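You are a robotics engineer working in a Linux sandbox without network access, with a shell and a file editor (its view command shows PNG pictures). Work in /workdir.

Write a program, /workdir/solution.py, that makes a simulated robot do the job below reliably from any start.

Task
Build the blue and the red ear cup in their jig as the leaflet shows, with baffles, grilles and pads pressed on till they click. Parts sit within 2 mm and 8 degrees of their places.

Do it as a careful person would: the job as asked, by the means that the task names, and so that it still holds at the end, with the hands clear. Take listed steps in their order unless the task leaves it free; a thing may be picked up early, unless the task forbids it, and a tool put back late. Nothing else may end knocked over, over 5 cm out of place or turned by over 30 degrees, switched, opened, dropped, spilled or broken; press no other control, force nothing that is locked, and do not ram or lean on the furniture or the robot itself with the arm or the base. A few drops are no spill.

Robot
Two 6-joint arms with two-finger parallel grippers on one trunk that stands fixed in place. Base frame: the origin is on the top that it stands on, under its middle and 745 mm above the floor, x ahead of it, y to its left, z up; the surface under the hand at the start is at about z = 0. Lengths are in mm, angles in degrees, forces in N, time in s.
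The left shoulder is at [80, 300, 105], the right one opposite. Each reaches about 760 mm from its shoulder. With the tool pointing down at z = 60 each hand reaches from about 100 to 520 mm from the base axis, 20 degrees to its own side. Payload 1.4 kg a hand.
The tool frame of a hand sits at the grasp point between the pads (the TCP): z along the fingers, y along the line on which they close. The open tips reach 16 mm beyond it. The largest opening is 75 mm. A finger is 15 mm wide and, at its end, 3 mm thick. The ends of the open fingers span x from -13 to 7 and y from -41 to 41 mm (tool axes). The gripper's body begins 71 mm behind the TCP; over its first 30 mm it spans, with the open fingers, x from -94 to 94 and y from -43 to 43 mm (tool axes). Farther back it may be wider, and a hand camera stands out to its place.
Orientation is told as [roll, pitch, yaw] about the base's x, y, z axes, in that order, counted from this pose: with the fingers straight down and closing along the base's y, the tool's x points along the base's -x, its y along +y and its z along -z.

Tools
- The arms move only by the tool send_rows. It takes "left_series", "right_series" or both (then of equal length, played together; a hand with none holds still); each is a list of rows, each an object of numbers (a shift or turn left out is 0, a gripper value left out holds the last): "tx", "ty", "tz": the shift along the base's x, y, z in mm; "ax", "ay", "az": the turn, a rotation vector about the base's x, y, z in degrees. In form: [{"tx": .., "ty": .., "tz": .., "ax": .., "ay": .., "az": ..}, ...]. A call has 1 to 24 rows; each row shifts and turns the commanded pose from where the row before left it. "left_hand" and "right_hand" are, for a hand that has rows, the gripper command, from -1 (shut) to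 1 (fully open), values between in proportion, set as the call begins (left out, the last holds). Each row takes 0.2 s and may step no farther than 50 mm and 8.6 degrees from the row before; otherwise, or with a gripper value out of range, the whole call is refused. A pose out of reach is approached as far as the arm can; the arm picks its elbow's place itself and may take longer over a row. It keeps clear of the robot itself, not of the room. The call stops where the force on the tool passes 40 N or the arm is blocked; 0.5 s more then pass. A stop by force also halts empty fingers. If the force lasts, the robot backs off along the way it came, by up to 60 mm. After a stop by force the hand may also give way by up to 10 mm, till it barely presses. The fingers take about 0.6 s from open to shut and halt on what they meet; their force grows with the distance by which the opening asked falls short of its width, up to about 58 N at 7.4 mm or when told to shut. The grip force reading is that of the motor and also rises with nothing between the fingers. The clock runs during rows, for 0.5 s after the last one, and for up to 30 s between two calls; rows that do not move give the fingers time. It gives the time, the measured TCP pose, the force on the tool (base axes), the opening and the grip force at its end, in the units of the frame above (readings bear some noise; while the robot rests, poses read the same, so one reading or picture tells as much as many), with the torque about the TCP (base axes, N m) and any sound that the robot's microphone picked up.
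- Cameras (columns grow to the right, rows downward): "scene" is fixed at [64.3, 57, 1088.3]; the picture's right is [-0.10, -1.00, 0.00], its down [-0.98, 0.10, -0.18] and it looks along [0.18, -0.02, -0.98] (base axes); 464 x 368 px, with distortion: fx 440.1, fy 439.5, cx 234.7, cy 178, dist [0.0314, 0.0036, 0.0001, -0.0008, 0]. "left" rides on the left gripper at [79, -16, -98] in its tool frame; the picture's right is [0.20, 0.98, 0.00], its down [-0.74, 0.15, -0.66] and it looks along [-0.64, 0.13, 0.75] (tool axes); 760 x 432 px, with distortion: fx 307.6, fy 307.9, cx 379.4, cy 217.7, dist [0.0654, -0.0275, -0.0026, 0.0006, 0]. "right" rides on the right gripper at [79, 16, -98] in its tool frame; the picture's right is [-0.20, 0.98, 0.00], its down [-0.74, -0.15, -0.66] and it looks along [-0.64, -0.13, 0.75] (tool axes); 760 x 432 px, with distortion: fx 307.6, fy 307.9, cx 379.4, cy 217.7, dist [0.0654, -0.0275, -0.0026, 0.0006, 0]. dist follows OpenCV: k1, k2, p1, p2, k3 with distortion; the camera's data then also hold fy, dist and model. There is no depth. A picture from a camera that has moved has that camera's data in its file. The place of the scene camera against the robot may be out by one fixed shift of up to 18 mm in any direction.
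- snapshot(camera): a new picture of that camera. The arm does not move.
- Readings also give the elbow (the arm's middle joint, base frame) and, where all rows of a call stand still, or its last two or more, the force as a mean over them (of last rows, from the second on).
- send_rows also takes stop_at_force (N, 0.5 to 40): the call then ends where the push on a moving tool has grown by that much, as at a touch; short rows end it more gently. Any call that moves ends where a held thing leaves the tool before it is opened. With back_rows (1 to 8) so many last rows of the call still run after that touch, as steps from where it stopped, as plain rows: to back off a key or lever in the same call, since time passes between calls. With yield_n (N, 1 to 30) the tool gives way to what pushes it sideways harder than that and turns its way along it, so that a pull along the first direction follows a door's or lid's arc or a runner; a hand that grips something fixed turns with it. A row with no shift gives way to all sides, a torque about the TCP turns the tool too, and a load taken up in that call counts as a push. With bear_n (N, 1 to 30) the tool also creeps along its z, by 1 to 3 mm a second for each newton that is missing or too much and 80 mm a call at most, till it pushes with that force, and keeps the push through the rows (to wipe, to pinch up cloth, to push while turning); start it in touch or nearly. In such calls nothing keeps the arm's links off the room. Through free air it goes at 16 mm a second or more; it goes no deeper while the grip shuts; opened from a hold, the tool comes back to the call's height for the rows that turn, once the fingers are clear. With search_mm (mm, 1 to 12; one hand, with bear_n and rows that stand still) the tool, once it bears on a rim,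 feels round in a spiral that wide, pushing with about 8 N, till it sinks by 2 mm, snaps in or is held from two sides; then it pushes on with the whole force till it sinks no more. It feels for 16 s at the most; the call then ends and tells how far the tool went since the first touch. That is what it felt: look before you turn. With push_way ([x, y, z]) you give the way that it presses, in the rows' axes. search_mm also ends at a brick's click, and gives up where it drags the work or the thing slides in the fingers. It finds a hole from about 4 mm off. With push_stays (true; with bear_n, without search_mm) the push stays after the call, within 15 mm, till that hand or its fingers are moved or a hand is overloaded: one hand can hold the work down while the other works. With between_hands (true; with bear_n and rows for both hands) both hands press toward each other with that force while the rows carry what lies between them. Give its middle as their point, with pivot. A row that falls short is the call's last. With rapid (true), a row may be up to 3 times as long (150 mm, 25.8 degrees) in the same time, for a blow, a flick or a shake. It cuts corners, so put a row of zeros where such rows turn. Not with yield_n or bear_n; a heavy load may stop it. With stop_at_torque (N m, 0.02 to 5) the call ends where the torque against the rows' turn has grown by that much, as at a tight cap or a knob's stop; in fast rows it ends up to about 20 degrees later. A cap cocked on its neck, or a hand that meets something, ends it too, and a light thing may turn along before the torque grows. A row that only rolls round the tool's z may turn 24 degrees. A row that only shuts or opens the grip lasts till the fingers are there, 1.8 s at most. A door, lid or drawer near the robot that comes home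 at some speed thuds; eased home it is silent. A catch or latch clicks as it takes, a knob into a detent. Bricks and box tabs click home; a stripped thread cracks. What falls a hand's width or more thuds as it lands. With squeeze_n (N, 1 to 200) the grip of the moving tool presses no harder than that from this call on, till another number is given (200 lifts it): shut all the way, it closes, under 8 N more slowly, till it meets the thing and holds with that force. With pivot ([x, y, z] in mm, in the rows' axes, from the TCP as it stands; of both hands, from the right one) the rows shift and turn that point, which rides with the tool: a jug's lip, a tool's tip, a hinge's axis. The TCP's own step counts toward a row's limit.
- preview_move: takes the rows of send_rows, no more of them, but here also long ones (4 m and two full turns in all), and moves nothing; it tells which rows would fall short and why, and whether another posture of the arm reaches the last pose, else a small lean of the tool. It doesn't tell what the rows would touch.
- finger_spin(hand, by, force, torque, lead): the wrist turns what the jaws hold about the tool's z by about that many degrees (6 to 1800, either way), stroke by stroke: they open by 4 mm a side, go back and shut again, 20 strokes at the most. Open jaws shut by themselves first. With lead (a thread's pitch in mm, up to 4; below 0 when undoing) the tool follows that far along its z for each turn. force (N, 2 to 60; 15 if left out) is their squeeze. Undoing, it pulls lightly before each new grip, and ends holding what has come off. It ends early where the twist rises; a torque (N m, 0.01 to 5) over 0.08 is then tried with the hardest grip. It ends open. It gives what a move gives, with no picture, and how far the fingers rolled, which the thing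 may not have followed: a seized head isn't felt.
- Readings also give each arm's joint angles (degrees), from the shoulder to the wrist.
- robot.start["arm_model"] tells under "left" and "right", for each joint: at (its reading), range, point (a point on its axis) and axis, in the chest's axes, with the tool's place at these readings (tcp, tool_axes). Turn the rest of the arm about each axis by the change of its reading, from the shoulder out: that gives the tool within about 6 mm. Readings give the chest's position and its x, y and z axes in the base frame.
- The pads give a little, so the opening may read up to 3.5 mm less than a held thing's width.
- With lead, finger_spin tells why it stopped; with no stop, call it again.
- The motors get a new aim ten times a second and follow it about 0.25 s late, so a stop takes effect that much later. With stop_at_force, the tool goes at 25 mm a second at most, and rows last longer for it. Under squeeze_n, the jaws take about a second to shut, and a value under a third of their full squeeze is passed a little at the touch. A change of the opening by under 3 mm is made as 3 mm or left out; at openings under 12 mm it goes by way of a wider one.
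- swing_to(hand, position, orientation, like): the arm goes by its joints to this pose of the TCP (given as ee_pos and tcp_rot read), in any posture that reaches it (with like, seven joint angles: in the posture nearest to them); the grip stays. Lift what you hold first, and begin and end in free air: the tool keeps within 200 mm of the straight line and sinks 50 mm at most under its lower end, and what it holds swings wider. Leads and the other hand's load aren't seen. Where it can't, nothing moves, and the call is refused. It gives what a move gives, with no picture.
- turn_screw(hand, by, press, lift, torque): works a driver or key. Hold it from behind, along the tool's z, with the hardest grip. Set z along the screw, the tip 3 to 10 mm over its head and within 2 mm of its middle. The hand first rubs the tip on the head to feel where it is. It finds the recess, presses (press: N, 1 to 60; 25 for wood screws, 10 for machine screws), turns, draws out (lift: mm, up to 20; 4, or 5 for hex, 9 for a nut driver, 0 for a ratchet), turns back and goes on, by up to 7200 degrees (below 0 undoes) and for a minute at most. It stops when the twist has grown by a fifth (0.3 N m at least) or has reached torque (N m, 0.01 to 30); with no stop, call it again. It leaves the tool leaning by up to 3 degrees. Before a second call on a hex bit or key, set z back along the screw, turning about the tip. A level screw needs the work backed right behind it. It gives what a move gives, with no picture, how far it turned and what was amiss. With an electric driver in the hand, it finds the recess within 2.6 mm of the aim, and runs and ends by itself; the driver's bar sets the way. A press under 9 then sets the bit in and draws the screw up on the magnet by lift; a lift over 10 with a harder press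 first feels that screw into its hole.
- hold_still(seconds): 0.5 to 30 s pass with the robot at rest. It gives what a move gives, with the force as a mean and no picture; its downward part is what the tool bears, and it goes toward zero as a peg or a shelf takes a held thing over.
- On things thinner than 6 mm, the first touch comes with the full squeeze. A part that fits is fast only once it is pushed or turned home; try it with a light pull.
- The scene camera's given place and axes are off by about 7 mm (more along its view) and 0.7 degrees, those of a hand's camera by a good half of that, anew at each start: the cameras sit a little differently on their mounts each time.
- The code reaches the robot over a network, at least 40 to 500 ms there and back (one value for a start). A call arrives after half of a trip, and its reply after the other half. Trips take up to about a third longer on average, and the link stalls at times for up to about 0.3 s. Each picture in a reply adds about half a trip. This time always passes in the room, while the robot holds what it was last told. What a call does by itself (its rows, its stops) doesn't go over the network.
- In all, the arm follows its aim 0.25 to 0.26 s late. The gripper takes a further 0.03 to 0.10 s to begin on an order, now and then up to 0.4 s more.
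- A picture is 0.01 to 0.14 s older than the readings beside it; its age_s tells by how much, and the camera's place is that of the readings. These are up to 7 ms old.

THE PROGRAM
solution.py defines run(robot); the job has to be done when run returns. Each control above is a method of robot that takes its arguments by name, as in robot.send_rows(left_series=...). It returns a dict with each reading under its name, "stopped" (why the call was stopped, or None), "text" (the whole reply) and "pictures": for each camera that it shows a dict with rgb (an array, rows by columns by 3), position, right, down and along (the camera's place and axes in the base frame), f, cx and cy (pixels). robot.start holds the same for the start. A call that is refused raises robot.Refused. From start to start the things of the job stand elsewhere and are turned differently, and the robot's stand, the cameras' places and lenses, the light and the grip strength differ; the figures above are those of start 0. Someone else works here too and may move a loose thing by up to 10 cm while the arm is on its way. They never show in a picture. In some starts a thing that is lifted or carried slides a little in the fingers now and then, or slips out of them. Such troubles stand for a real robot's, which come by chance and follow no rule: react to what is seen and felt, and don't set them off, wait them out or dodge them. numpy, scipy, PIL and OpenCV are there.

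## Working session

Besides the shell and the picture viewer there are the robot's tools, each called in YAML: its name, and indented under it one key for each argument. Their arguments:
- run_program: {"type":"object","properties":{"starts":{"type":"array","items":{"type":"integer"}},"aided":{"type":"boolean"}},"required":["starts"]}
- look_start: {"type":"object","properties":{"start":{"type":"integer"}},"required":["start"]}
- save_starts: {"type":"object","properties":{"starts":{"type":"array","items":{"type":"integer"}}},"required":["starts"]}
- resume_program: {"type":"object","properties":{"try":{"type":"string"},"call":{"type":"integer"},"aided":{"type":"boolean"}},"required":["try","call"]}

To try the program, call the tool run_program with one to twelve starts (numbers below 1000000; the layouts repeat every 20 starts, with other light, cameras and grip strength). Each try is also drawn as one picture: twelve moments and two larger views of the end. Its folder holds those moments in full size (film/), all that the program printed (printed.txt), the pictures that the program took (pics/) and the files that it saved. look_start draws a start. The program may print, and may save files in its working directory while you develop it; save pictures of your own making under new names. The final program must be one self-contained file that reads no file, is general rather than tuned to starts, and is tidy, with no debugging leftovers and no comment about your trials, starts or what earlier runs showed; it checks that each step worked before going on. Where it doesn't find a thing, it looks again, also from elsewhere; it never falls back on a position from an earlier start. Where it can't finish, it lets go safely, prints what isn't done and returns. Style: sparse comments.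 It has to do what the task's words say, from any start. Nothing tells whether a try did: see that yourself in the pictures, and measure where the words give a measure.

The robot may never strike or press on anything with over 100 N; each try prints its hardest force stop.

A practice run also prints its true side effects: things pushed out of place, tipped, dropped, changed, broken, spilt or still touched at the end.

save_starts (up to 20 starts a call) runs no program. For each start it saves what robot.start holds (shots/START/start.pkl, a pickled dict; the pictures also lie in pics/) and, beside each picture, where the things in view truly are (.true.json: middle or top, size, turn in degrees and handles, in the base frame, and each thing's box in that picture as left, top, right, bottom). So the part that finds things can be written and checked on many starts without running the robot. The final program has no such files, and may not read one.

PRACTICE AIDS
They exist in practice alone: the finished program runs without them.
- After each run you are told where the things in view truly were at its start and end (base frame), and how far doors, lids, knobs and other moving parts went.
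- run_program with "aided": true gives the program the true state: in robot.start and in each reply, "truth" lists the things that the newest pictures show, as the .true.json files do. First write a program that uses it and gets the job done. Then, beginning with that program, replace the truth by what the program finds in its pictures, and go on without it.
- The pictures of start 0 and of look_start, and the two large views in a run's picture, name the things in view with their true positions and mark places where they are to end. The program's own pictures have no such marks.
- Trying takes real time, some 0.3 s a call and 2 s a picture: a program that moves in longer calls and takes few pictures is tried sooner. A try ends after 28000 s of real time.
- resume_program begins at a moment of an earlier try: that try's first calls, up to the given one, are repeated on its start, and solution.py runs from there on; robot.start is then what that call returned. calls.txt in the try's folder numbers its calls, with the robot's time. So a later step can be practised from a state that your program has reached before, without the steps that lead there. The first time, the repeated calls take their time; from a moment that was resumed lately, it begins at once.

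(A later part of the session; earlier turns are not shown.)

```bash
cd /workdir; ls; wc -l src/*.py; cat src/a_base.py src/b_arm.py
```

```text
dev
lib
pics
runs
shots
solution.py
src
start0
surv
   101 src/a_base.py
   335 src/b_arm.py
   163 src/c_pic.py
   131 src/d_jig.py
   238 src/e_parts.py
   253 src/f_find.py
   183 src/g_survey.py
   239 src/h_grasp.py
   373 src/i_handle.py
   198 src/j_main.py
  2214 total
"""Builds the blue and the red ear cup in their jig, in the order of the leaflet."""
import heapq
from functools import cached_property

import cv2
import numpy as np
from scipy.ndimage import distance_transform_edt, gaussian_filter1d
from scipy.optimize import lsq_linear
from scipy.spatial.transform import Rotation

X, Y, Z = np.eye(3)


class Trouble(Exception):
    """A step went wrong, but can be tried again."""


def trace(*what):  # DEV
    pass  # DEV


def unit(v):
    return v / (np.linalg.norm(v, axis=-1, keepdims=True) + 1e-12)


def turn(degrees):
    return cv2.Rodrigues(np.radians(np.asarray(degrees, float)))[0]


def turn_of(R):
    return Rotation.from_matrix(R).as_rotvec(degrees=True)


def frame(R=None, p=(0, 0, 0)):
    T = np.eye(4)
    T[:3, 3] = p
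    if R is not None:
        T[:3, :3] = R
    return T


def inverse(T):
    return frame(T[:3, :3].T, -T[:3, :3].T @ T[:3, 3])


def apply(T, points):
    return np.asarray(points) @ T[:3, :3].T + T[:3, 3]


def shifted(T, v):
    return frame(T[:3, :3], T[:3, 3] + v)


def nudged(T, step):
    """T shifted by step[:3] and turned about its own origin by step[3:]."""
    return frame(turn(step[3:]) @ T[:3, :3], T[:3, 3] + step[:3])


def step_between(A, B):
    return np.r_[B[:3, 3] - A[:3, 3], turn_of(B[:3, :3] @ A[:3, :3].T)]


def angle_between(a, b):
    return np.degrees(np.arccos(np.clip(unit(a) @ unit(b), -1, 1)))


def turn_onto(a, b):
    axis = np.cross(a, b)
    return turn(unit(axis if np.linalg.norm(axis) > 1e-9 else X) * angle_between(a, b))


def nearest_rotation(M):
    u, _, v = np.linalg.svd(np.array(M, float))
    return u @ v


def hand_axes(heading, lean=0.0):
    """Fingers down, the camera facing the heading, the tips leaning that way."""
    return turn(Z * heading) @ turn(-Y * lean) @ np.diag([-1.0, 1.0, -1.0])


def ramp(value, low, high):
    return np.clip((value - low) / (high - low), 0, 1)


def ring(radius, z=0.0, count=48):
    a = np.arange(count) * 2 * np.pi / count
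    return np.c_[radius * np.cos(a), radius * np.sin(a), np.full(count, float(z))]


def spread(corners, counts, inset=0.08):
    """Points and directions along a chain of straight edges."""
    corners = np.array(corners, float)
    points, ways = [], []
    for a, b, count in zip(corners, corners[1:], counts):
        t = inset + (1 - 2 * inset) * (np.arange(count) + 0.5) / count
        points.append(a + t[:, None] * (b - a))
        ways.append(np.tile(unit(b - a), (count, 1)))
    return np.vstack(points), np.vstack(ways)


# ---------------------------------------------------------------- arms

JOINTS = [0, 1, 3, 4, 5, 6]
# Degrees by which a motor's aim has to lead its joint, for either way.
FRICTION = np.array([[-0.42, -1.25, -0.95, -0.6, -0.62, -0.6], [0.38, 0.8, 0.8, 0.65, 0.58, 0.6]])
BREAKAWAY = 1.5  # the most that the shoulder needs to start downward
SCATTER = np.array([0.12, 0.2, 0.2, 0.12, 0.12, 0.15])
TAP_YIELD = np.array([0.26, 0.56, 0.47, 0.33, 0.34, 0.33])
TAP_LIMIT = np.array([3.2, 3.2, 3.2, 4, 4, 4])
# A link lags behind its motor by the backlash, and by a share of the motor's lead.
BACKLASH = np.array([0.075, 0.01, 0.025, 0.025, 0.02, 0.01])
FLEX = np.array([0.35, 0.066, 0.03, 0.063, 0.09, 0.13])
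LAG = BACKLASH + FLEX * np.ptp(FRICTION, axis=0) / 2
STIFFNESS = np.array([1.05, 1.05, 1.05, 0.13, 0.13, 0.13])  # N m for each degree of lead
FULL_GAP = 75.0
TIP = 16.0
# Spread of an arm's unknown errors: joint zeros, lag, sag, tool and foot (shift, turn).
ERROR_SPREAD = np.r_[0.6, 0.7, 0.7, 4, 2, 2.5, [0.3] * 6, [0.25] * 4,
                     0.7, 0.7, 1.2, [0.3] * 3, [25.0] * 3, 0.25, 0.9]
SAG = np.array([0.3, 0.35, 0.95, 0.8])  # degrees that the shoulder, elbow and wrist joints give under their load


def row_of(step):
    return dict(zip(("tx", "ty", "tz", "ax", "ay", "az"), map(float, step)))


class Arm:
    """One arm: its readings, its true pose as calibrated, and moves that allow for its friction."""

    def __init__(self, robot, side):
        self.robot, self.side = robot, side
        self.sign = 1 if side == "left" else -1
        start = robot.start
        model = start["arm_model"][side]
        chest = np.array(start["chest position"]) * Z
        self.zero = np.array(model["at"])[JOINTS]
        self.limits = np.array(model["range"])[JOINTS].T
        self.pivots = np.array(model["point"])[JOINTS] + chest
        self.axes = unit(np.array(model["axis"])[JOINTS])
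        self.rest = frame(nearest_rotation(np.array(model["tool_axes"]).T), model["tcp"] + chest)
        self.foot = self.pivots[0] * [1, 1, 0]
        self.given_mount = inverse(self.rest) @ camera_frame(start["pictures"][side])
        self.mount = self.given_mount.copy()
        self.errors = np.zeros(len(ERROR_SPREAD))
        self.gains = np.ones(3, np.float32)
        self.local = np.eye(4)
        self.lead = FRICTION.copy()
        self.slack = np.zeros(6)
        self.angles = self.zero.copy()
        self.read(start)
        self.aim = self.angles.copy()
        self.commanded, self.unsure = self.chain(self.aim)[0], False
        self.held = self.in_hand = self.width = self.parked = None
        self.snaps, self.calibrated = 0, False

    def chain(self, angles):
        """The tool's pose, its change per degree of each joint, and the joints' places."""
        R, t = np.eye(3), np.zeros(3)
        axes, pivots = np.empty((6, 3)), np.empty((6, 3))
        for i in range(6):
            axes[i], pivots[i] = R @ self.axes[i], R @ self.pivots[i] + t
            R = R @ turn(self.axes[i] * (angles[i] - self.zero[i]))
            t = pivots[i] - R @ self.pivots[i]
        T = frame(R, t) @ self.rest
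        return T, np.vstack([np.radians(np.cross(axes, T[:3, 3] - pivots)).T, axes.T]), pivots

    def modelled(self, angles, lag, errors):
        T, J, pivots = self.chain(angles)
        reach = [np.linalg.norm((p - self.foot)[:2]) for p in (pivots[1], pivots[2], pivots[4])]
        links = angles + errors[:6] - lag * (1 + errors[6:12])
        wrist = np.sum(J[3:].T * np.cross(Z, apply(T, [-40, 0, -120]) - pivots), 1)[3:5] / 100
        links[1:5] += (SAG + errors[12:16]) * np.r_[(reach[1] + 2 * reach[2]) / 800 - 1, (reach[2] - reach[1]) / 300 - 1, wrist]
        T = self.chain(links)[0] @ nudged(np.eye(4), errors[16:22])
        return nudged(frame(p=self.foot), np.r_[errors[22:], 0]) @ shifted(T, -self.foot)

    def pose_at(self, angles, lag=0.0):
        return self.local @ self.modelled(angles, lag, self.errors)

    @property
    def lag(self):
        lead = self.aim - self.ease()
        return BACKLASH * self.slack + FLEX * np.r_[np.clip(lead[0], -0.5, 0.5), lead[1:]]

    @property
    def pose(self):
        return self.pose_at(self.angles, self.lag)

    @property
    def heading(self):
        return np.degrees(np.arctan2(-self.pose[0, 1], self.pose[1, 1]))

    def distance_to(self, place):
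        return np.linalg.norm((place - self.foot)[:2])

    def solve(self, target, angles):
        """Joint angles for a true pose, and their distance from the joints' ends (below 0: out of reach)."""
        weight, angles = np.r_[1, 1, 1, 3, 3, 3], angles.copy()
        for _ in range(25):
            miss = step_between(self.pose_at(angles), target) * weight
            if np.abs(miss).max() < 0.03:
                return angles, min((angles - self.limits[0]).min(), (self.limits[1] - angles).min())
            J = self.chain(angles)[1] * weight[:, None]
            change = np.linalg.solve(J.T @ J + 0.01 * np.eye(6), J.T @ miss)
            angles += change * min(1, 30 / np.abs(change).max())
        return angles, -99.0

    def nearest(self, target, angles):
        """Joint angles that come nearest to a pose; at the joints' ends the tool leans rather than strays."""
        weight, angles = np.r_[1, 1, 1, 0.7, 0.7, 0.7], self.within_limits(angles, 1.3)
        for _ in range(12):
            miss = step_between(self.pose_at(angles), target) * weight
            J = np.vstack([self.chain(angles)[1] * weight[:, None], 0.1 * np.eye(6)])
            change = lsq_linear(J, np.r_[miss, np.zeros(6)], self.limits + [[1.2], [-1.2]] - angles, "bvls").x
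            angles = angles + change * min(1, 15 / (np.abs(change).max() + 1e-9))
            if np.abs(change).max() < 0.01:
                break
        return angles

    def follow(self, angles):
        self.slack = np.clip(self.slack + (angles - self.angles) / BACKLASH, -1, 1)
        self.angles = angles

    def refine(self, angles, seen, weight):
        """Joint angles that agree with both the given ones and a pose of the tool."""
        T, J, _ = self.chain(angles)
        J = J * weight[:, None]
        return angles + np.linalg.solve(J.T @ J + np.eye(6), J.T @ (step_between(T, seen) * weight))

    def read(self, reply, path=()):
        side, self.reply = self.side, reply
        R = Rotation.from_euler("xyz", reply[side + "_tcp_rot"], degrees=True).as_matrix() @ hand_axes(0)
        angles = self.refine(np.array(reply[side + "_joint angles"])[JOINTS],
                             frame(R, reply[side + "_ee_pos"]), np.r_[1, 1, 1, 0.7, 0.7, 0.7])
        for via in path:
            self.follow(np.where(np.abs(via - angles) > 0.7, via, self.angles))
        self.follow(angles)
        self.gap = reply[side + "_finger_gap"]
        self.force = np.array(reply[side + "_contact_force"])
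        self.moment = np.array(reply[side + "_moment"])

    def rows_to(self, aims):
        """Rows that lead the commanded pose through these aims; the robot counts shifts in tenths of a millimetre."""
        rows = []
        for aim in aims:
            following = self.chain(aim)[0]
            step = step_between(self.commanded, following)
            for left in range(int(max(np.linalg.norm(step[:3]) / 49, np.linalg.norm(step[3:]) / 8.5)) + 1, 0, -1):
                step = step_between(self.commanded, following) / left
                step = np.r_[step[:3].round(1), step[3:].round(2)]
                self.commanded = nudged(self.commanded, step)
                rows.append(row_of(step))
        return rows

    def listen(self, reply):
        self.snaps += any(line.startswith("heard") and ("snap" in line or "click" in line) for line in reply["text"].splitlines())
        return reply

    def within_limits(self, angles, margin=0.3):
        return np.clip(angles, self.limits[0] + margin, self.limits[1] - margin)

    def send(self, aims, path=(), gap=None, **options):
        """Commands these motor aims, one row each; tells why they were not reached, if so."""
        if gap is not None:
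            options[self.side + "_hand"] = float(np.clip(2 * gap / FULL_GAP - 1, -1, 1))
        before = self.angles  # DEV
        aims = self.within_limits(np.array(aims))
        rows, upset = self.rows_to(aims), None
        while rows and not upset:
            reply = self.robot.send_rows(**{self.side + "_series": rows[:24]}, **options)
            rows, upset = rows[24:], reply["stopped"] or ("out of reach" if "out of reach" in reply["text"] else None)
            self.listen(reply)
        self.read(reply, () if upset else path)
        self.aim = aims[-1]
        trace("send", self, aims, before, reply, options)  # DEV
        if upset:
            self.aim, self.commanded, self.unsure = self.angles.copy(), self.chain(self.angles)[0], True
            if not reply["stopped"]:
                self.regain()
        return upset

    def regain(self):
        """Makes the commanded pose known again after the arm fell short of it."""
        side, reply, here = self.side, self.reply, self.chain(self.angles)[0]
        outward = unit((here[:3, 3] - self.foot) * [1, 1, 0])
        for shift in (0 * Z, 4 * Z, 8 * Z + 4 * outward, 8 * Z - 4 * outward, 30 * Z):
            try:
                swung = self.robot.swing_to(hand=side, position=list(map(float, reply[side + "_ee_pos"] + shift)),
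                                            orientation=reply[side + "_tcp_rot"], like=reply[side + "_joint angles"])
            except self.robot.Refused:
                continue
            self.aim, self.commanded, self.unsure = self.angles, shifted(here, shift), False
            for _ in range(3):
                self.aim = self.refine(self.aim, self.commanded, np.full(6, 10.0))
            self.read(swung)
            trace("regained", side, shift, (self.aim - self.angles).round(2))  # DEV
            return

    def aims_for(self, path, care=0.0):
        """Motor aims that lead each joint by its friction, so that it comes to rest on the path."""
        aims, last = [], self.angles
        way = np.zeros(6)
        for angles in path:
            way = np.where(np.abs(angles - last) > 0.02, np.sign(angles - last), way)
            lead = np.where(way > 0, self.lead[1], np.where(way < 0, self.lead[0], self.lead.mean(0)))
            aims.append(self.within_limits(angles + lead + way * (LAG - care * SCATTER)))
            last = angles
        return aims, way

    def learn(self, before, way):
        lead = self.aim - self.angles
        for j in np.flatnonzero(way):
            k = int(way[j] > 0)
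            if (self.angles[j] - before[j]) * way[j] > 0.15 or (lead[j] - self.lead[k, j]) * way[j] > 0:
                self.lead[k, j] += 0.5 * (np.clip(lead[j], FRICTION[k, j] - 0.55, FRICTION[k, j] + 0.55) - self.lead[k, j])

    def run(self, path, gap=None, rest=0, care=0.0):
        """Follows a path of joint angles."""
        for i in range(0, len(path), 14):
            part = path[i:i + 14]
            aims, way = self.aims_for(part, care)
            aims += aims[-1:] * (rest if i + 14 >= len(path) else 0)
            before = self.angles if len(part) < 3 else part[-3]
            upset = self.send(aims, part, gap)
            if not upset:
                self.learn(before, way)
            elif upset != "out of reach" or np.abs(self.angles - part[-1]).max() > 4:
                raise Trouble("the %s arm was stopped (%s)" % (self.side, upset))

    def sweep(self, start, end):
        """Joint angles along an even turn of all joints."""
        fine = [self.chain(start + (end - start) * t)[0] for t in np.linspace(0, 1, 7)]
        steps = np.array([step_between(a, b) for a, b in zip(fine, fine[1:])])
        count = int(6 * max(np.linalg.norm(steps[:, :3], axis=1).max() / 38,
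                            np.linalg.norm(steps[:, 3:], axis=1).max() / 7.3)) + 1
        return [start + (end - start) * (i + 1) / count for i in range(count)]

    def allowed(self, aims):
        """Whether the robot would follow these aims without meeting itself."""
        poses = [self.chain(a)[0] for a in [self.aim] + aims[::-(len(aims) // 23 + 1)][::-1]]
        rows = [row_of(step_between(a, b)) for a, b in zip(poses, poses[1:])]
        return "every row is in reach" in self.robot.preview_move(**{self.side + "_series": rows})["text"]

    def move(self, target, pace=30.0, **options):
        """Takes the tool along a straight line."""
        begin, path = self.pose_at(self.angles), [self.angles]
        step = step_between(begin, target)
        count = int(max(np.linalg.norm(step[:3]) / pace, np.linalg.norm(step[3:]) / 6)) + 1
        for i in range(count):
            path.append(self.nearest(nudged(begin, step * (i + 1) / count), path[-1]))
        self.run(path[1:], **options)

    def ease(self):
        """The motor aims at which no joint is inclined to creep."""
        return self.angles + FRICTION.mean(0)

    def tap(self, change, boost=0.0):
        """Turns joints by small angles with a short pulse, which is surer than a step against friction."""
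        way = np.sign(change)
        wanted = np.abs(change) + (1 - self.slack * way) * BACKLASH
        pulse = way * np.minimum(np.ptp(FRICTION, axis=0) / 2 + 0.15 + wanted / TAP_YIELD + boost, TAP_LIMIT)
        self.send([self.ease() + pulse, self.ease() + 0.5 * change])

    def settle(self, target, point=TIP * Z, across=0.5, along=0.7, tilt=1.5, tries=9):
        """Edges on till a point of the tool is where the target puts it; the wrist does the finest part."""
        tolerance = np.r_[across, across, along, tilt, tilt, 2 * tilt]
        offset, boost = frame(p=point), np.zeros(6)
        for attempt in range(tries + 1):
            now = self.pose @ offset
            miss = step_between(now, target @ offset) / tolerance
            worst = max(np.hypot(*miss[:2]), abs(miss[2]), np.hypot(*miss[3:5]), abs(miss[5]))
            if worst < 1 + 0.06 * attempt or attempt == tries:
                break
            J = self.chain(self.angles)[1]
            J[:3] += np.radians(np.cross(J[3:].T, now[:3, :3] @ point)).T
            J /= tolerance[:, None]
            options = []
            for bits in range(1, 64):
                used = [j for j in range(6) if bits >> j & 1]
                change = np.zeros(6)
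                change[used] = np.linalg.lstsq(J[:, used], miss, rcond=None)[0]
                scatter = (0.04 + 0.2 * np.abs(change[used]))
                options.append((np.sum((J @ change - miss) ** 2) + np.sum((J[:, used] * scatter) ** 2), bits, change))
            change, before = 0.85 * min(options)[2], self.angles
            boost = np.where(boost * change > 0, boost, 0)
            self.tap(change, np.abs(boost))
            stuck = (self.angles - before) * np.sign(change) < 0.3 * np.abs(change)
            boost = np.where(stuck, boost + 0.3 * np.sign(change), 0)
        trace("settle", self.side, attempt, (miss * tolerance).round(2))  # DEV
        return worst

    def dip(self):
        """Lowers the hand by the shoulder alone, or leans lightly on what is in the way; tells how far it sank."""
        aims, before = np.tile(self.ease(), (5, 1)), self.pose[2, 3]
        lever = -np.degrees(self.chain(self.angles)[1][2, 1]) / 1000
        lead = BREAKAWAY + 2.5 * lever / STIFFNESS[1]
        aims[:, 1] = self.angles[1] + np.r_[np.linspace(FRICTION[1, 1], lead, 4), lead]
        self.send(aims)
        return before - self.pose[2, 3]

    def sink(self, depth):
        """Lowers the hand till it rests on something, which should be within about this depth; False if it never does."""
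        for _ in range(6):
            sunk = self.dip()
            trace("dipped", round(sunk, 2), self.force)  # DEV
            depth -= sunk
            if sunk < 0.5 or depth < -6:
                break
        return sunk < 0.5

    def bear(self, force, point=TIP * Z, rows=4):
        """Pushes straight down at a point of the tool, with about this force beyond the joints' friction."""
        T, J, _ = self.chain(self.angles)
        torque = -force * np.degrees(J[2] + np.radians(np.cross(J[3:].T, T[:3, :3] @ point))[:, 2]) / 1000
        lead = torque / STIFFNESS
        aim = self.ease() + lead + np.clip(lead, -1, 1) * np.ptp(FRICTION, axis=0) / 2
        self.send([self.aim + (aim - self.aim) * min(i / rows, 1) for i in range(1, rows + 3)])

    def drift(self, point):
        """How a point moves for each millimetre of a dip."""
        T, J, _ = self.chain(self.angles)
        way = J[:3, 1] + np.radians(np.cross(J[3:, 1], point - self.pose[:3, 3]))
        return way / -way[2]

    def fingers(self, gap, rest=3, **options):
        """Opens or shuts the hand, the joints at ease where they stand."""
        self.send([self.ease()] * rest, gap=gap, **options)

    def look(self):
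        data = self.listen(self.robot.snapshot(camera=self.side))["pictures"][self.side]
        self.follow(self.refine(self.angles, camera_frame(data) @ inverse(self.given_mount), np.r_[0.5, 0.5, 0.5, 1, 1, 1]))
        picture = Picture(data, self)
        trace("picture", picture, data)  # DEV
        return picture
```

```bash
cd /workdir; cat src/g_survey.py src/h_grasp.py
```

```text
# ---------------------------------------------------------------- getting about

AROUND = unit(np.array([[x, y, z] for x in (-1, 0, 1) for y in (-1, 0, 1) for z in (-1, 0, 1) if x or y or z], float))
FINGER_SKIN = np.array([[x, y, z] for z in (16, 13, 9, 4, -3, -11.5, -20, -30, -43)
                        for x in np.linspace(-6.5 - 0.874 * (16 - z), 6, 5)
                        for y in (0, np.interp(-z, [-16, 11.5, 43], [2.8, 7.6, 20.6]))])
HAND_SKIN = np.vstack([[[x, y, z] for x in (-94, -70, -46, -23, 0) for y in (-60, -30, 0, 30, 60) for z in (-71, -100, -130)],
                       [79, 0, -104] + AROUND * [28, 44, 28]])


def finger_skin(gap):
    return np.vstack([finger_points(FINGER_SKIN, gap, side) for side in (1, -1)])


def arm_skin(arm, angles):
    """Points on the wrist and the links."""
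    pivots = arm.chain(angles)[2]
    balls = [(pivots[5], 42), (pivots[4], 55), (pivots[3], 50), (pivots[2], 50)]
    balls += [(pivots[2] + t * (pivots[3] - pivots[2]), 40) for t in (0.25, 0.5, 0.75)]
    return np.vstack([middle + radius * AROUND for middle, radius in balls])


class Bench:
    """The two arms, what is known about the things before them, and ways that keep clear of them."""

    def __init__(self, robot):
        self.robot = robot
        self.arms = [Arm(robot, side) for side in ("left", "right")]
        self.jig = None
        self.ground = Ground(frame(p=(245, 0, JIG_TOP)), doubt=135)
        self.pictures, self.parts, self.covered, self.lost, self.failed = [], [], [], [], []

    def other(self, arm):
        return self.arms[1 - self.arms.index(arm)]

    def room_at(self, points, leave_out=()):
        """The least distance of these points from the parts."""
        room = 12.0
        low, high = points.min(0) - 45, points.max(0) + 45
        for part in self.parts:
            if part not in leave_out and np.all(part.pose[:3, 3] > low) and np.all(part.pose[:3, 3] < high):
                room = min(room, part.shape.distance(apply(inverse(part.pose), points)).min())
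        return room

    def bulk_clears(self, points, leave_out=()):
        return np.all(points[:, 2] > self.ground.at(self.ground.padded, points) + 8) and self.room_at(points, leave_out) > 6

    def posture_clears(self, arm, angles, gap, room):
        tool, held = arm.pose_at(angles), [arm.held] if arm.held else []
        bulk = np.vstack([apply(tool, HAND_SKIN), arm_skin(arm, angles)])
        tips = [finger_skin(gap)] + [apply(arm.in_hand, part.shape.rims[::3, :3]) for part in held]
        other = self.other(arm)
        near = np.linalg.norm(bulk[:, None] - apply(other.pose, [[0, 0, -20], [-40, 0, -100], [70, 0, -100], [-70, 0, -170]]), axis=-1)
        tips = apply(tool, np.vstack(tips))
        return (near.min() > 80 and self.bulk_clears(bulk, held) and self.room_at(tips, held) > room
                and np.all(tips[:, 2] > np.maximum(self.ground.at(self.ground.padded, tips) + room, 3 * room)))

    def raised(self, arm, angles, by):
        """A posture about so much higher, and drawn in a little."""
        start = arm.pose_at(angles)
        return arm.nearest(shifted(start, by * (Z - 0.15 * unit((start[:3, 3] - arm.foot) * [1, 1, 0]))), angles)

    def route(self, arm, angles, gap):
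        """The lowest way by the joints to a posture that keeps clear of everything, or None."""
        heights = [arm.chain(a)[0][2, 3] for a in (arm.angles, angles)]
        lowest = max(70, min(heights))
        for level in [lowest] + [z for z in (85, 100, 120, 150, 200) if z > lowest + 8]:
            ends = [self.raised(arm, a, level - z) if level > z + 3 else a for a, z in zip((arm.angles, angles), heights)]
            across = arm.sweep(*ends)
            fine = ends[0] + np.linspace(0, 1, 2 * len(across) + 1)[1:-1, None] * (ends[1] - ends[0])
            if all(self.posture_clears(arm, a, gap, 11) for a in fine):
                path = (arm.sweep(arm.angles, ends[0]) if ends[0] is not arm.angles else []) + across
                path += arm.sweep(ends[1], angles) if ends[1] is not angles else []
                if arm.allowed(arm.aims_for(path)[0]):
                    return path
        return None

    def reach(self, arm, target, like=None):
        """Joint angles for a pose and their distance from the joints' ends."""
        if like is None:
            out = target[:3, 3] - arm.foot
            bearing = np.degrees(np.arctan2(out[1], out[0]))
            twist = (np.degrees(np.arctan2(-target[0, 1], target[1, 1])) - bearing + 180) % 360 - 180
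            if abs(twist) > 135 or np.hypot(*out[:2]) > 680:
                return arm.angles, -99.0
            like = np.array([bearing * arm.axes[0, 2], 35, 85, 55, 90, twist * np.sign(arm.axes[5, 2])])
        return arm.solve(target, like)

    def go(self, arm, target, gap=None):
        """Takes the hand to a pose over the top; False if there is no clear way."""
        if any(each.unsure for each in self.arms):
            for each in self.arms:
                each.regain()
        arm.local = np.eye(4)
        angles, margin = self.reach(arm, target)
        widest = max(arm.gap, gap or 0)
        path = margin > 1.5 and self.posture_clears(arm, angles, widest, 0) and self.route(arm, angles, widest)
        if path:
            arm.run(path, gap=gap, rest=2)
        trace("go", arm.side, target[:3, 3].round(), margin, path and len(path))  # DEV
        return bool(path)

    def visit(self, arm, distance, bearing, height, twist, lean, gap=None):
        """Goes to a place given from the arm's foot, or as near to it as there is room."""
        for back in range(4):
            inward = max(bearing, 0) * back / 3
            way = turn(Z * (bearing - inward) * arm.sign)
            target = frame(way @ turn(-Y * (lean + 4 * back)) @ hand_axes(min(twist + inward, 90) * arm.sign),
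                           arm.foot + way @ [max(distance - 18 * back, 190), 0, height])
            if self.go(arm, target, gap):
                return True
        return False

    def park(self, arm):
        if arm.parked is not arm.angles and self.visit(arm, *PARKING):
            arm.parked = arm.angles


# Places to look from, for the left arm: distance and bearing from its foot, height, the hand's turn, its lean.
OVERVIEW = [(300, -25, 185, -10, 10), (250, -50, 175, 0, 6), (290, -35, 170, -35, 6), (330, -15, 165, -50, 8)]
ROUND = [(260, -40, 150, -85, 0), (200, -65, 150, -10, 0), (190, -25, 150, 0, 0), (190, 15, 150, 0, 0),
         (200, 55, 150, 0, 0), (270, 40, 150, 75, 0), (330, 30, 165, 0, 8), (350, 0, 165, 0, 10),
         (350, -25, 165, 20, 10), (350, -45, 165, 25, 10), (300, 5, 150, -80, 0), (300, -10, 150, 80, 0)]
PARKING = (200, 10, 140, 0, 0)
# Views of the jig for the calibration: the hand's offset along its heading, height, turn and lean.
JIG_VIEWS = [(30, 110, 0, 0), (40, 130, 50, 4), (-20, 90, 10, 22), (40, 130, -50, 4), (30, 150, -15, 18), (10, 85, 80, 0)]


def view_jig(bench, picture, rough):
    """Measures the jig in a picture, for the calibration."""
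    if rough:
        score, guess = spot_jig(picture)
        if score < 0.015:
            return None
        pose, information, count, share = fit_jig(picture, guess, (12, 8, 5, 3, 2, 2), [20, 20, 20, 5, 5, 5])
    else:
        pose, information, count, share = fit_jig(picture, bench.jig, (8, 5, 3, 2, 2), [5, 5, 5, 1.5, 1.5, 1.5])
    trace("jig", picture.arm.side, rough and round(score, 3), count, round(share, 2), pose[:3, 3].round(1), turn_of(pose[:3, :3]).round(1))  # DEV
    if count < 90 or share < 0.45:
        return None
    picture.jig_view = (inverse(picture.pose) @ pose, information)
    return pose


def get_bearings(bench, arm):
    """Finds the fingers and the jig with this arm's camera and calibrates the arm."""
    taken = [arm.look() for station in OVERVIEW if bench.visit(arm, *station, gap=FULL_GAP)]
    find_camera_mount(arm, taken)
    for picture in taken:
        picture.update()
    found = [view_jig(bench, picture, True) for picture in taken]
    for station in ROUND[:3] + ROUND[7:]:
        if all(pose is None for pose in found) and bench.visit(arm, *station, gap=0):
            taken.append(arm.look())
            found.append(view_jig(bench, taken[-1], True))
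    found = [pose for pose in found if pose is not None]
    if not found:
        raise Trouble("the jig was not found")
    if bench.jig is None:
        bench.jig = frame(turn(Z * turn_of(found[0][:3, :3])[2]), np.r_[found[0][:2, 3], JIG_TOP])
    bench.pictures += taken
    bench.jig = calibrate(bench.arms, bench.pictures, bench.jig)
    bench.ground = Ground(bench.jig, doubt=10)
    out = bench.jig[:3, 3] - arm.foot
    bearing = np.degrees(np.arctan2(out[1], out[0])) * arm.sign
    for ahead, height, twist, lean in JIG_VIEWS:
        place = out + turn(Z * (bearing + twist) * arm.sign) @ (ahead * X)
        if bench.visit(arm, min(np.hypot(*place[:2]), 400), np.degrees(np.arctan2(place[1], place[0])) * arm.sign,
                       height, twist, lean, gap=0):
            picture = arm.look()
            bench.pictures.append(picture)
            if view_jig(bench, picture, False) is None:
                view_jig(bench, picture, True)
            bench.jig = calibrate(bench.arms, bench.pictures, bench.jig)
    balance_colours(arm, [p for p in bench.pictures if p.arm is arm and p.jig_view is not None], bench.jig)


def look_round(bench, arm):
    taken = [arm.look() for station in ROUND if bench.visit(arm, *station, gap=0)]
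    bench.park(arm)
    return taken


# ---------------------------------------------------------------- choosing grasps

# Width of the gripped wall, height of the fingertips on the part, squeeze, and the lean that suits the cup.
GRIPS = {"shell": (56, 10, 20, 4), "lens": (18, 3.0, 30, 17), "board": (9, 6.6, 30, 4), "baffle": (56, 1.1, 20, 4),
         "driver": (40, 6.2, 30, 4), "grille": (45, -0.5, 30, 4), "pad": (58, 2, 6, 4)}
# Height of each part's underside over the jig's plate, in the order of the leaflet.
SEATS = {"shell": 0.6, "lens": 0.2, "board": 6.3, "baffle": 20.9, "driver": 21.9, "grille": 28.9, "pad": 28.9}
# Heights over its seat: at which a part meets the rim that guides it, at which it may be let go, and the most at which it then rests.
MOUTHS = {"shell": (4.0, 1.8, 1.0), "lens": (2.9, 1.5, 1.0), "board": (4.9, 2.4, 1.0), "baffle": (3.9, 2.7, 2.4),
          "driver": (7.0, 5.0, 1.0), "grille": (4.7, 3.4, 2.4), "pad": (7.5, 4.8, 2.4)}
LEANS = (-30, -22, -14, -6, 0, 4, 9, 13, 17, 22, 28, 34, 40)
LET_GO = 6.0
NEST_ROOM = 45.0
# What is left to do for a lens that is let go at a tilt: up to 108 degrees it falls on its side, beyond that on its face.
TILT_COSTS = ([0, 20, 45, 55, 60, 108, 112, 172, 177], [0, 1, 5, 8, 12, 12, 50, 50, 35])


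class Hold:
    """A way to hold a part: the tool's pose in the part's frame."""

    def __init__(self, kind, azimuth, lean, rise=0.0):
        self.azimuth, self.lean, self.rise = azimuth, lean, rise
        self.width, tips = GRIPS[kind][:2]
        if kind == "board" and azimuth % 180:
            self.width = 13
        R, slant = hand_axes(azimuth, lean), (lean + 90) % 180 - 90
        along = 3.5 * np.clip(slant / 25, -1, 1)
        anchor, corner = [along, 0, TIP], (6.3 - abs(along)) * abs(np.sin(np.radians(slant)))
        if abs(lean) < 50:
            height = tips + rise + corner
        elif abs(lean) > 130:
            height = SHAPES[kind].height - 1.5 - rise - corner
        else:
            anchor, height = [0, 0, TIP - 5 + rise], SHAPES[kind].height * 0.64
        self.tool = frame(R, Z * height - R @ anchor)


def way_out(tool):
    """The steepest way up that keeps the fingers in their planes."""
    return unit(Z - tool[2, 1] * tool[:3, 1])


def hand_cost(bench, tool, gap, part, width=None):
    """How tight it is for the hand to come down to this pose, and to shut to this width; infinite where there is no room."""
    ground, tips = bench.ground, apply(tool, finger_skin(gap))
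    swept = np.vstack([tips] + [apply(tool, finger_skin(less)) for less in np.arange(width or gap, gap, 4)])
    if np.min(swept[:, 2] - ground.at(ground.fixed, swept)) < 0.7 or not bench.bulk_clears(apply(tool, HAND_SKIN), [part]):
        return np.inf
    room = bench.room_at(np.vstack([swept] + [tips + way_out(tool) * up for up in (4, 9, 15)]), [part])
    if room < 1.0:
        return np.inf
    beside = tips[:, None] + ring(3, 0, 4)
    on_step = np.mean(beside[..., 2] < ground.at(ground.fixed, beside))
    on_post = np.mean(ground.at(ground.unknown, beside) & (beside[..., 2] < POST_TOP + 1))
    return 6 / min(room, 10) - 0.6 + 3 * ramp(on_step, 0, 0.02) + 4 * ramp(on_post, 0, 0.05)


def robot_cost(bench, arm, tool, rise=40):
    """Infinite unless the robot lets the hand come down to this pose, with some millimetres to spare."""
    if room_from_robot(bench, arm, tool) > 160:
        return 0.0
    angles, inward = bench.reach(arm, tool)[0], unit((arm.foot - tool[:3, 3]) * [1, 1, 0])
    above = bench.raised(arm, angles, 100)
    aims = [arm.angles + t * (above - arm.angles) for t in (0.25, 0.5, 0.75, 1)]
    for up in np.linspace(rise, 0, 4):
        over = arm.nearest(shifted(tool, way_out(tool) * up + 2.5 * inward), angles)
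        aims += [over + [side, 0, 0, 0, 0, 0] + arm.lead[k] * [0, 1, 1, 1, 0, 0] for side, k in ((1, 0), (1, 1), (-1, 1), (-1, 0))]
    free = arm.allowed(aims)
    trace("clear", arm.side, free)  # DEV
    return 0.0 if free else np.inf


def room_from_robot(bench, arm, tool):
    hand = apply(tool, [[0, 0, 0], [79, 0, -104], [-94, 0, -85]])[:, :2]
    return min(np.linalg.norm(hand - place[:2], axis=1).min() for place in (arm.foot, bench.other(arm).foot, 0 * Z))


def posture_cost(bench, arm, tool, rise=25):
    """How awkward this pose is for the arm; infinite where it, or the pose so far over it, is out of reach."""
    apart = room_from_robot(bench, arm, tool)
    angles, margin = bench.reach(arm, tool) if apart > 70 else (None, 0)
    if margin < 2.5 or bench.reach(arm, shifted(tool, rise * Z), angles)[1] < 2.5 or not bench.bulk_clears(arm_skin(arm, angles)):
        return np.inf
    return (6 / margin + 0.6 * (angles[5] / 90) ** 2 + 3 * ramp(angles[2], 135, 165) + 3 * ramp(-angles[2], -50, -25)
            + 3 * ramp(-apart, -150, -70))


def lean_cost(tool):
    lean, roll = np.degrees(np.arcsin(np.clip([-tool[2, 0], tool[2, 1]], -1, 1)))
    if tool[2, 2] > -0.7 or not -35 < lean < 42 or abs(roll) > 32:
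        return np.inf
    return ((lean - 3) / 24) ** 2 + (roll / 14) ** 2


def cheapest(options, *stages):
    """The best of these (cost, option) pairs; each stage adds a cost, and is asked only where that may matter."""
    heap = [(cost, i, 0, cost, option) for i, (cost, option) in enumerate(options) if cost < np.inf]
    heapq.heapify(heap)
    while heap:
        _, i, done, cost, option = heapq.heappop(heap)
        if done == len(stages):
            return cost, option
        cost += stages[done](option)
        if cost < np.inf:
            heapq.heappush(heap, (cost - 0.1 * (done + 1), i, done + 1, cost, option))
    return np.inf, None


def headings(arm, place, step=20):
    out = place - arm.foot
    return [(twist, np.degrees(np.arctan2(out[1], out[0])) + twist) for twist in range(-100, 101, step)]


def failure_cost(bench, part, arm, tool):
    """What speaks against a pose, from the attempts that failed there."""
    steps = [step_between(pose, tool) for kind, other, pose in bench.failed if other is arm and kind == part.kind]
    return sum(1 + 2 * (np.linalg.norm(step[3:]) < 25) for step in steps if np.linalg.norm(step[:2]) < 25)


def righting_cost(bench, arm, part, pose):
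    """For a lens that falls on its side from this pose: how hard it will be to take it so that it can be stood up."""
    if abs(pose[2, 2]) > 0.5:
        return 0.0
    centre = frame(p=Z * part.shape.height / 2)
    R = turn_onto(pose[:3, 2], pose[:3, 2] * [1, 1, 0]) @ pose[:3, :3]
    fallen = frame(R, np.r_[(pose @ centre)[:2, 3], part.shape.radius]) @ inverse(centre)
    holds = [Hold(part.kind, np.degrees(np.arctan2(R[2, 1], R[2, 0])) + side, lean) for side in (0, 180) for lean in (56, -50)]
    return min(20, cheapest([(0, fallen @ hold.tool) for hold in holds], lean_cost, lambda tool: posture_cost(bench, arm, tool),
                            lambda tool: hand_cost(bench, tool, holds[0].width + 14, part))[0])


def way_down(bench, arm, part, hold, poses):
    """The cheapest of these (cost, pose of the part) for letting go of it with this hold."""
    return cheapest([(cost + lean_cost(pose @ hold.tool) + failure_cost(bench, part, arm, pose @ hold.tool), pose) for cost, pose in poses],
                    lambda pose: hand_cost(bench, pose @ hold.tool, hold.width + LET_GO, part),
                    lambda pose: posture_cost(bench, arm, pose @ hold.tool, 45 if part.kind in ("lens", "board") else 30),
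                    lambda pose: righting_cost(bench, arm, part, pose),
                    lambda pose: robot_cost(bench, arm, pose @ hold.tool))


def seat_poses(arm, part, hold, seat):
    seat, distance = shifted(seat, MOUTHS[part.kind][1] * Z), arm.distance_to(seat[:3, 3])
    cost = ((hold.lean - GRIPS[part.kind][3]) / 11) ** 2 + 6 * ramp(distance, 410, 510)
    if abs(hold.lean) > 41 or distance > 510:
        return []
    if part.kind == "board":
        return [(cost, seat @ frame(turn(Z * yaw))) for yaw in (90, -90)]
    return [(cost + abs(twist) / 400, frame(turn(Z * (heading - hold.azimuth)), seat[:3, 3]))
            for twist, heading in headings(arm, seat[:3, 3])]


def free_spots(bench, part, arms):
    """Places on the bare mat that these arms reach well, with their costs."""
    ground, radius = bench.ground, part.shape.radius
    places = ground.cells * [1, 1, 0]
    room = distance_transform_edt(~ground.unknown & (ground.fixed == 0)) * CELL
    for other in bench.parts:
        if other is not part:
            room = np.minimum(room, np.linalg.norm((places - other.middle)[..., :2], axis=-1) - other.shape.radius)
    cost = np.where(room > radius + 8, 3 * ramp(radius + 30 - room, 0, 22), np.inf)
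    if part.tilt > 60:
        cost += 8 * ramp(-room, -120, -20)
    for arm in arms:
        cost += ((np.linalg.norm(places - arm.foot, axis=-1) - 310) / 120) ** 4 + 3 * ramp(-places[..., 0], -150, -90)
    for middle in NEST_Y.values():
        cost[np.linalg.norm((places - apply(bench.jig, middle * Y))[..., :2], axis=-1) < NEST_ROOM + radius + 8] = np.inf
    spots = []
    while len(spots) < 5 and cost.min() < 25:
        index = np.unravel_index(np.argmin(cost), cost.shape)
        spots.append((cost[index], places[index]))
        cost[np.linalg.norm(places - places[index], axis=-1) < 45] = np.inf
    return spots


def lowest_of(pose, part, tool, width):
    """The lowest point of a part and the fingers that hold it, the tool given in its frame."""
    return apply(pose, np.vstack([part.shape.rims[:, :3], apply(tool, finger_skin(width + LET_GO))]))[:, 2].min()


def spot_poses(arm, part, hold, spots, most_tilt):
    """Ways to set a part down: as nearly upright as the hand can lean, or else upside down."""
    poses, turned_over = [], (hold.lean + 360) % 360 - 180
    for lean in {np.clip(hold.lean, *ends) for ends in ((-34, 41), (-22, 30))} | {np.clip(turned_over, -34, 41)}:
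        lying = Part(part.kind, None, frame(hand_axes(0, lean) @ hold.tool[:3, :3].T))
        if lying.tilt < most_tilt:
            lying.pose[:3, 3] = Z - np.r_[lying.middle[:2], lowest_of(lying.pose, part, hold.tool, hold.width)]
            poses += [(cost + abs(twist) / 400 + np.interp(lying.tilt, *TILT_COSTS), frame(turn(Z * heading), spot) @ lying.pose)
                      for cost, spot in spots for twist, heading in headings(arm, spot, 33)]
    return poses


class Move:
    """A plan to carry a part: with which arm and hold, how wide to open, and where to put it."""

    def __init__(self, arm, hold, tool):
        self.arm, self.hold, self.tool = arm, hold, tool
        self.opening = self.goal = None


def holds_of(part):
    if part.kind == "board":
        azimuths = range(0, 360, 90)
    else:
        up = part.pose[2, :3]
        azimuths = np.arange(0, 360, 15) + (np.degrees(np.arctan2(up[1], up[0])) if part.tilt > 5 else 0)
    leans = LEANS + (tuple(range(50, 181, 6)) + tuple(range(-50, -181, -6)) if part.kind == "lens" else ())
    rises = (0, 1.8) if part.kind in ("baffle", "grille") else (0, 1.9, 3.8)
    return [Hold(part.kind, azimuth, lean, rise) for lean in leans for azimuth in azimuths for rise in rises]


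def plan_move(bench, part, goals):
    """The cost and the plan of the best way to take a part to one of goals(arm, hold)."""
    moves, downs = [], {}
    arms = [arm for arm in bench.arms if arm.distance_to(part.middle) < 660]
    lying = shifted(part.pose, np.clip(-bench.ground.gap_under(part), 0, 3.5) * Z)
    for hold in holds_of(part):
        tool = lying @ hold.tool
        moves += [(lean_cost(tool) + 0.8 * hold.rise + failure_cost(bench, part, arm, tool), Move(arm, hold, tool)) for arm in arms]

    def putting(move):
        arm, hold = move.arm, move.hold
        key = (arm, hold.lean, hold.rise, hold.azimuth * (part.kind == "board"))
        if key not in downs:
            downs[key] = way_down(bench, arm, part, hold, goals(arm, hold)) + (hold,)
        cost, goal, first = downs[key]
        if goal is not None:
            move.goal = goal @ first.tool @ inverse(hold.tool)
        return cost

    def room(move):
        width = move.hold.width
        cost, move.opening = cheapest([(0, width + 14), (0.8, width + 9), (2.5, width + 5)],
                                      lambda gap: hand_cost(bench, move.tool, gap, part, width))
        return cost

    return cheapest(moves, lambda move: posture_cost(bench, move.arm, move.tool), room, putting,
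                    lambda move: robot_cost(bench, move.arm, move.tool))
```

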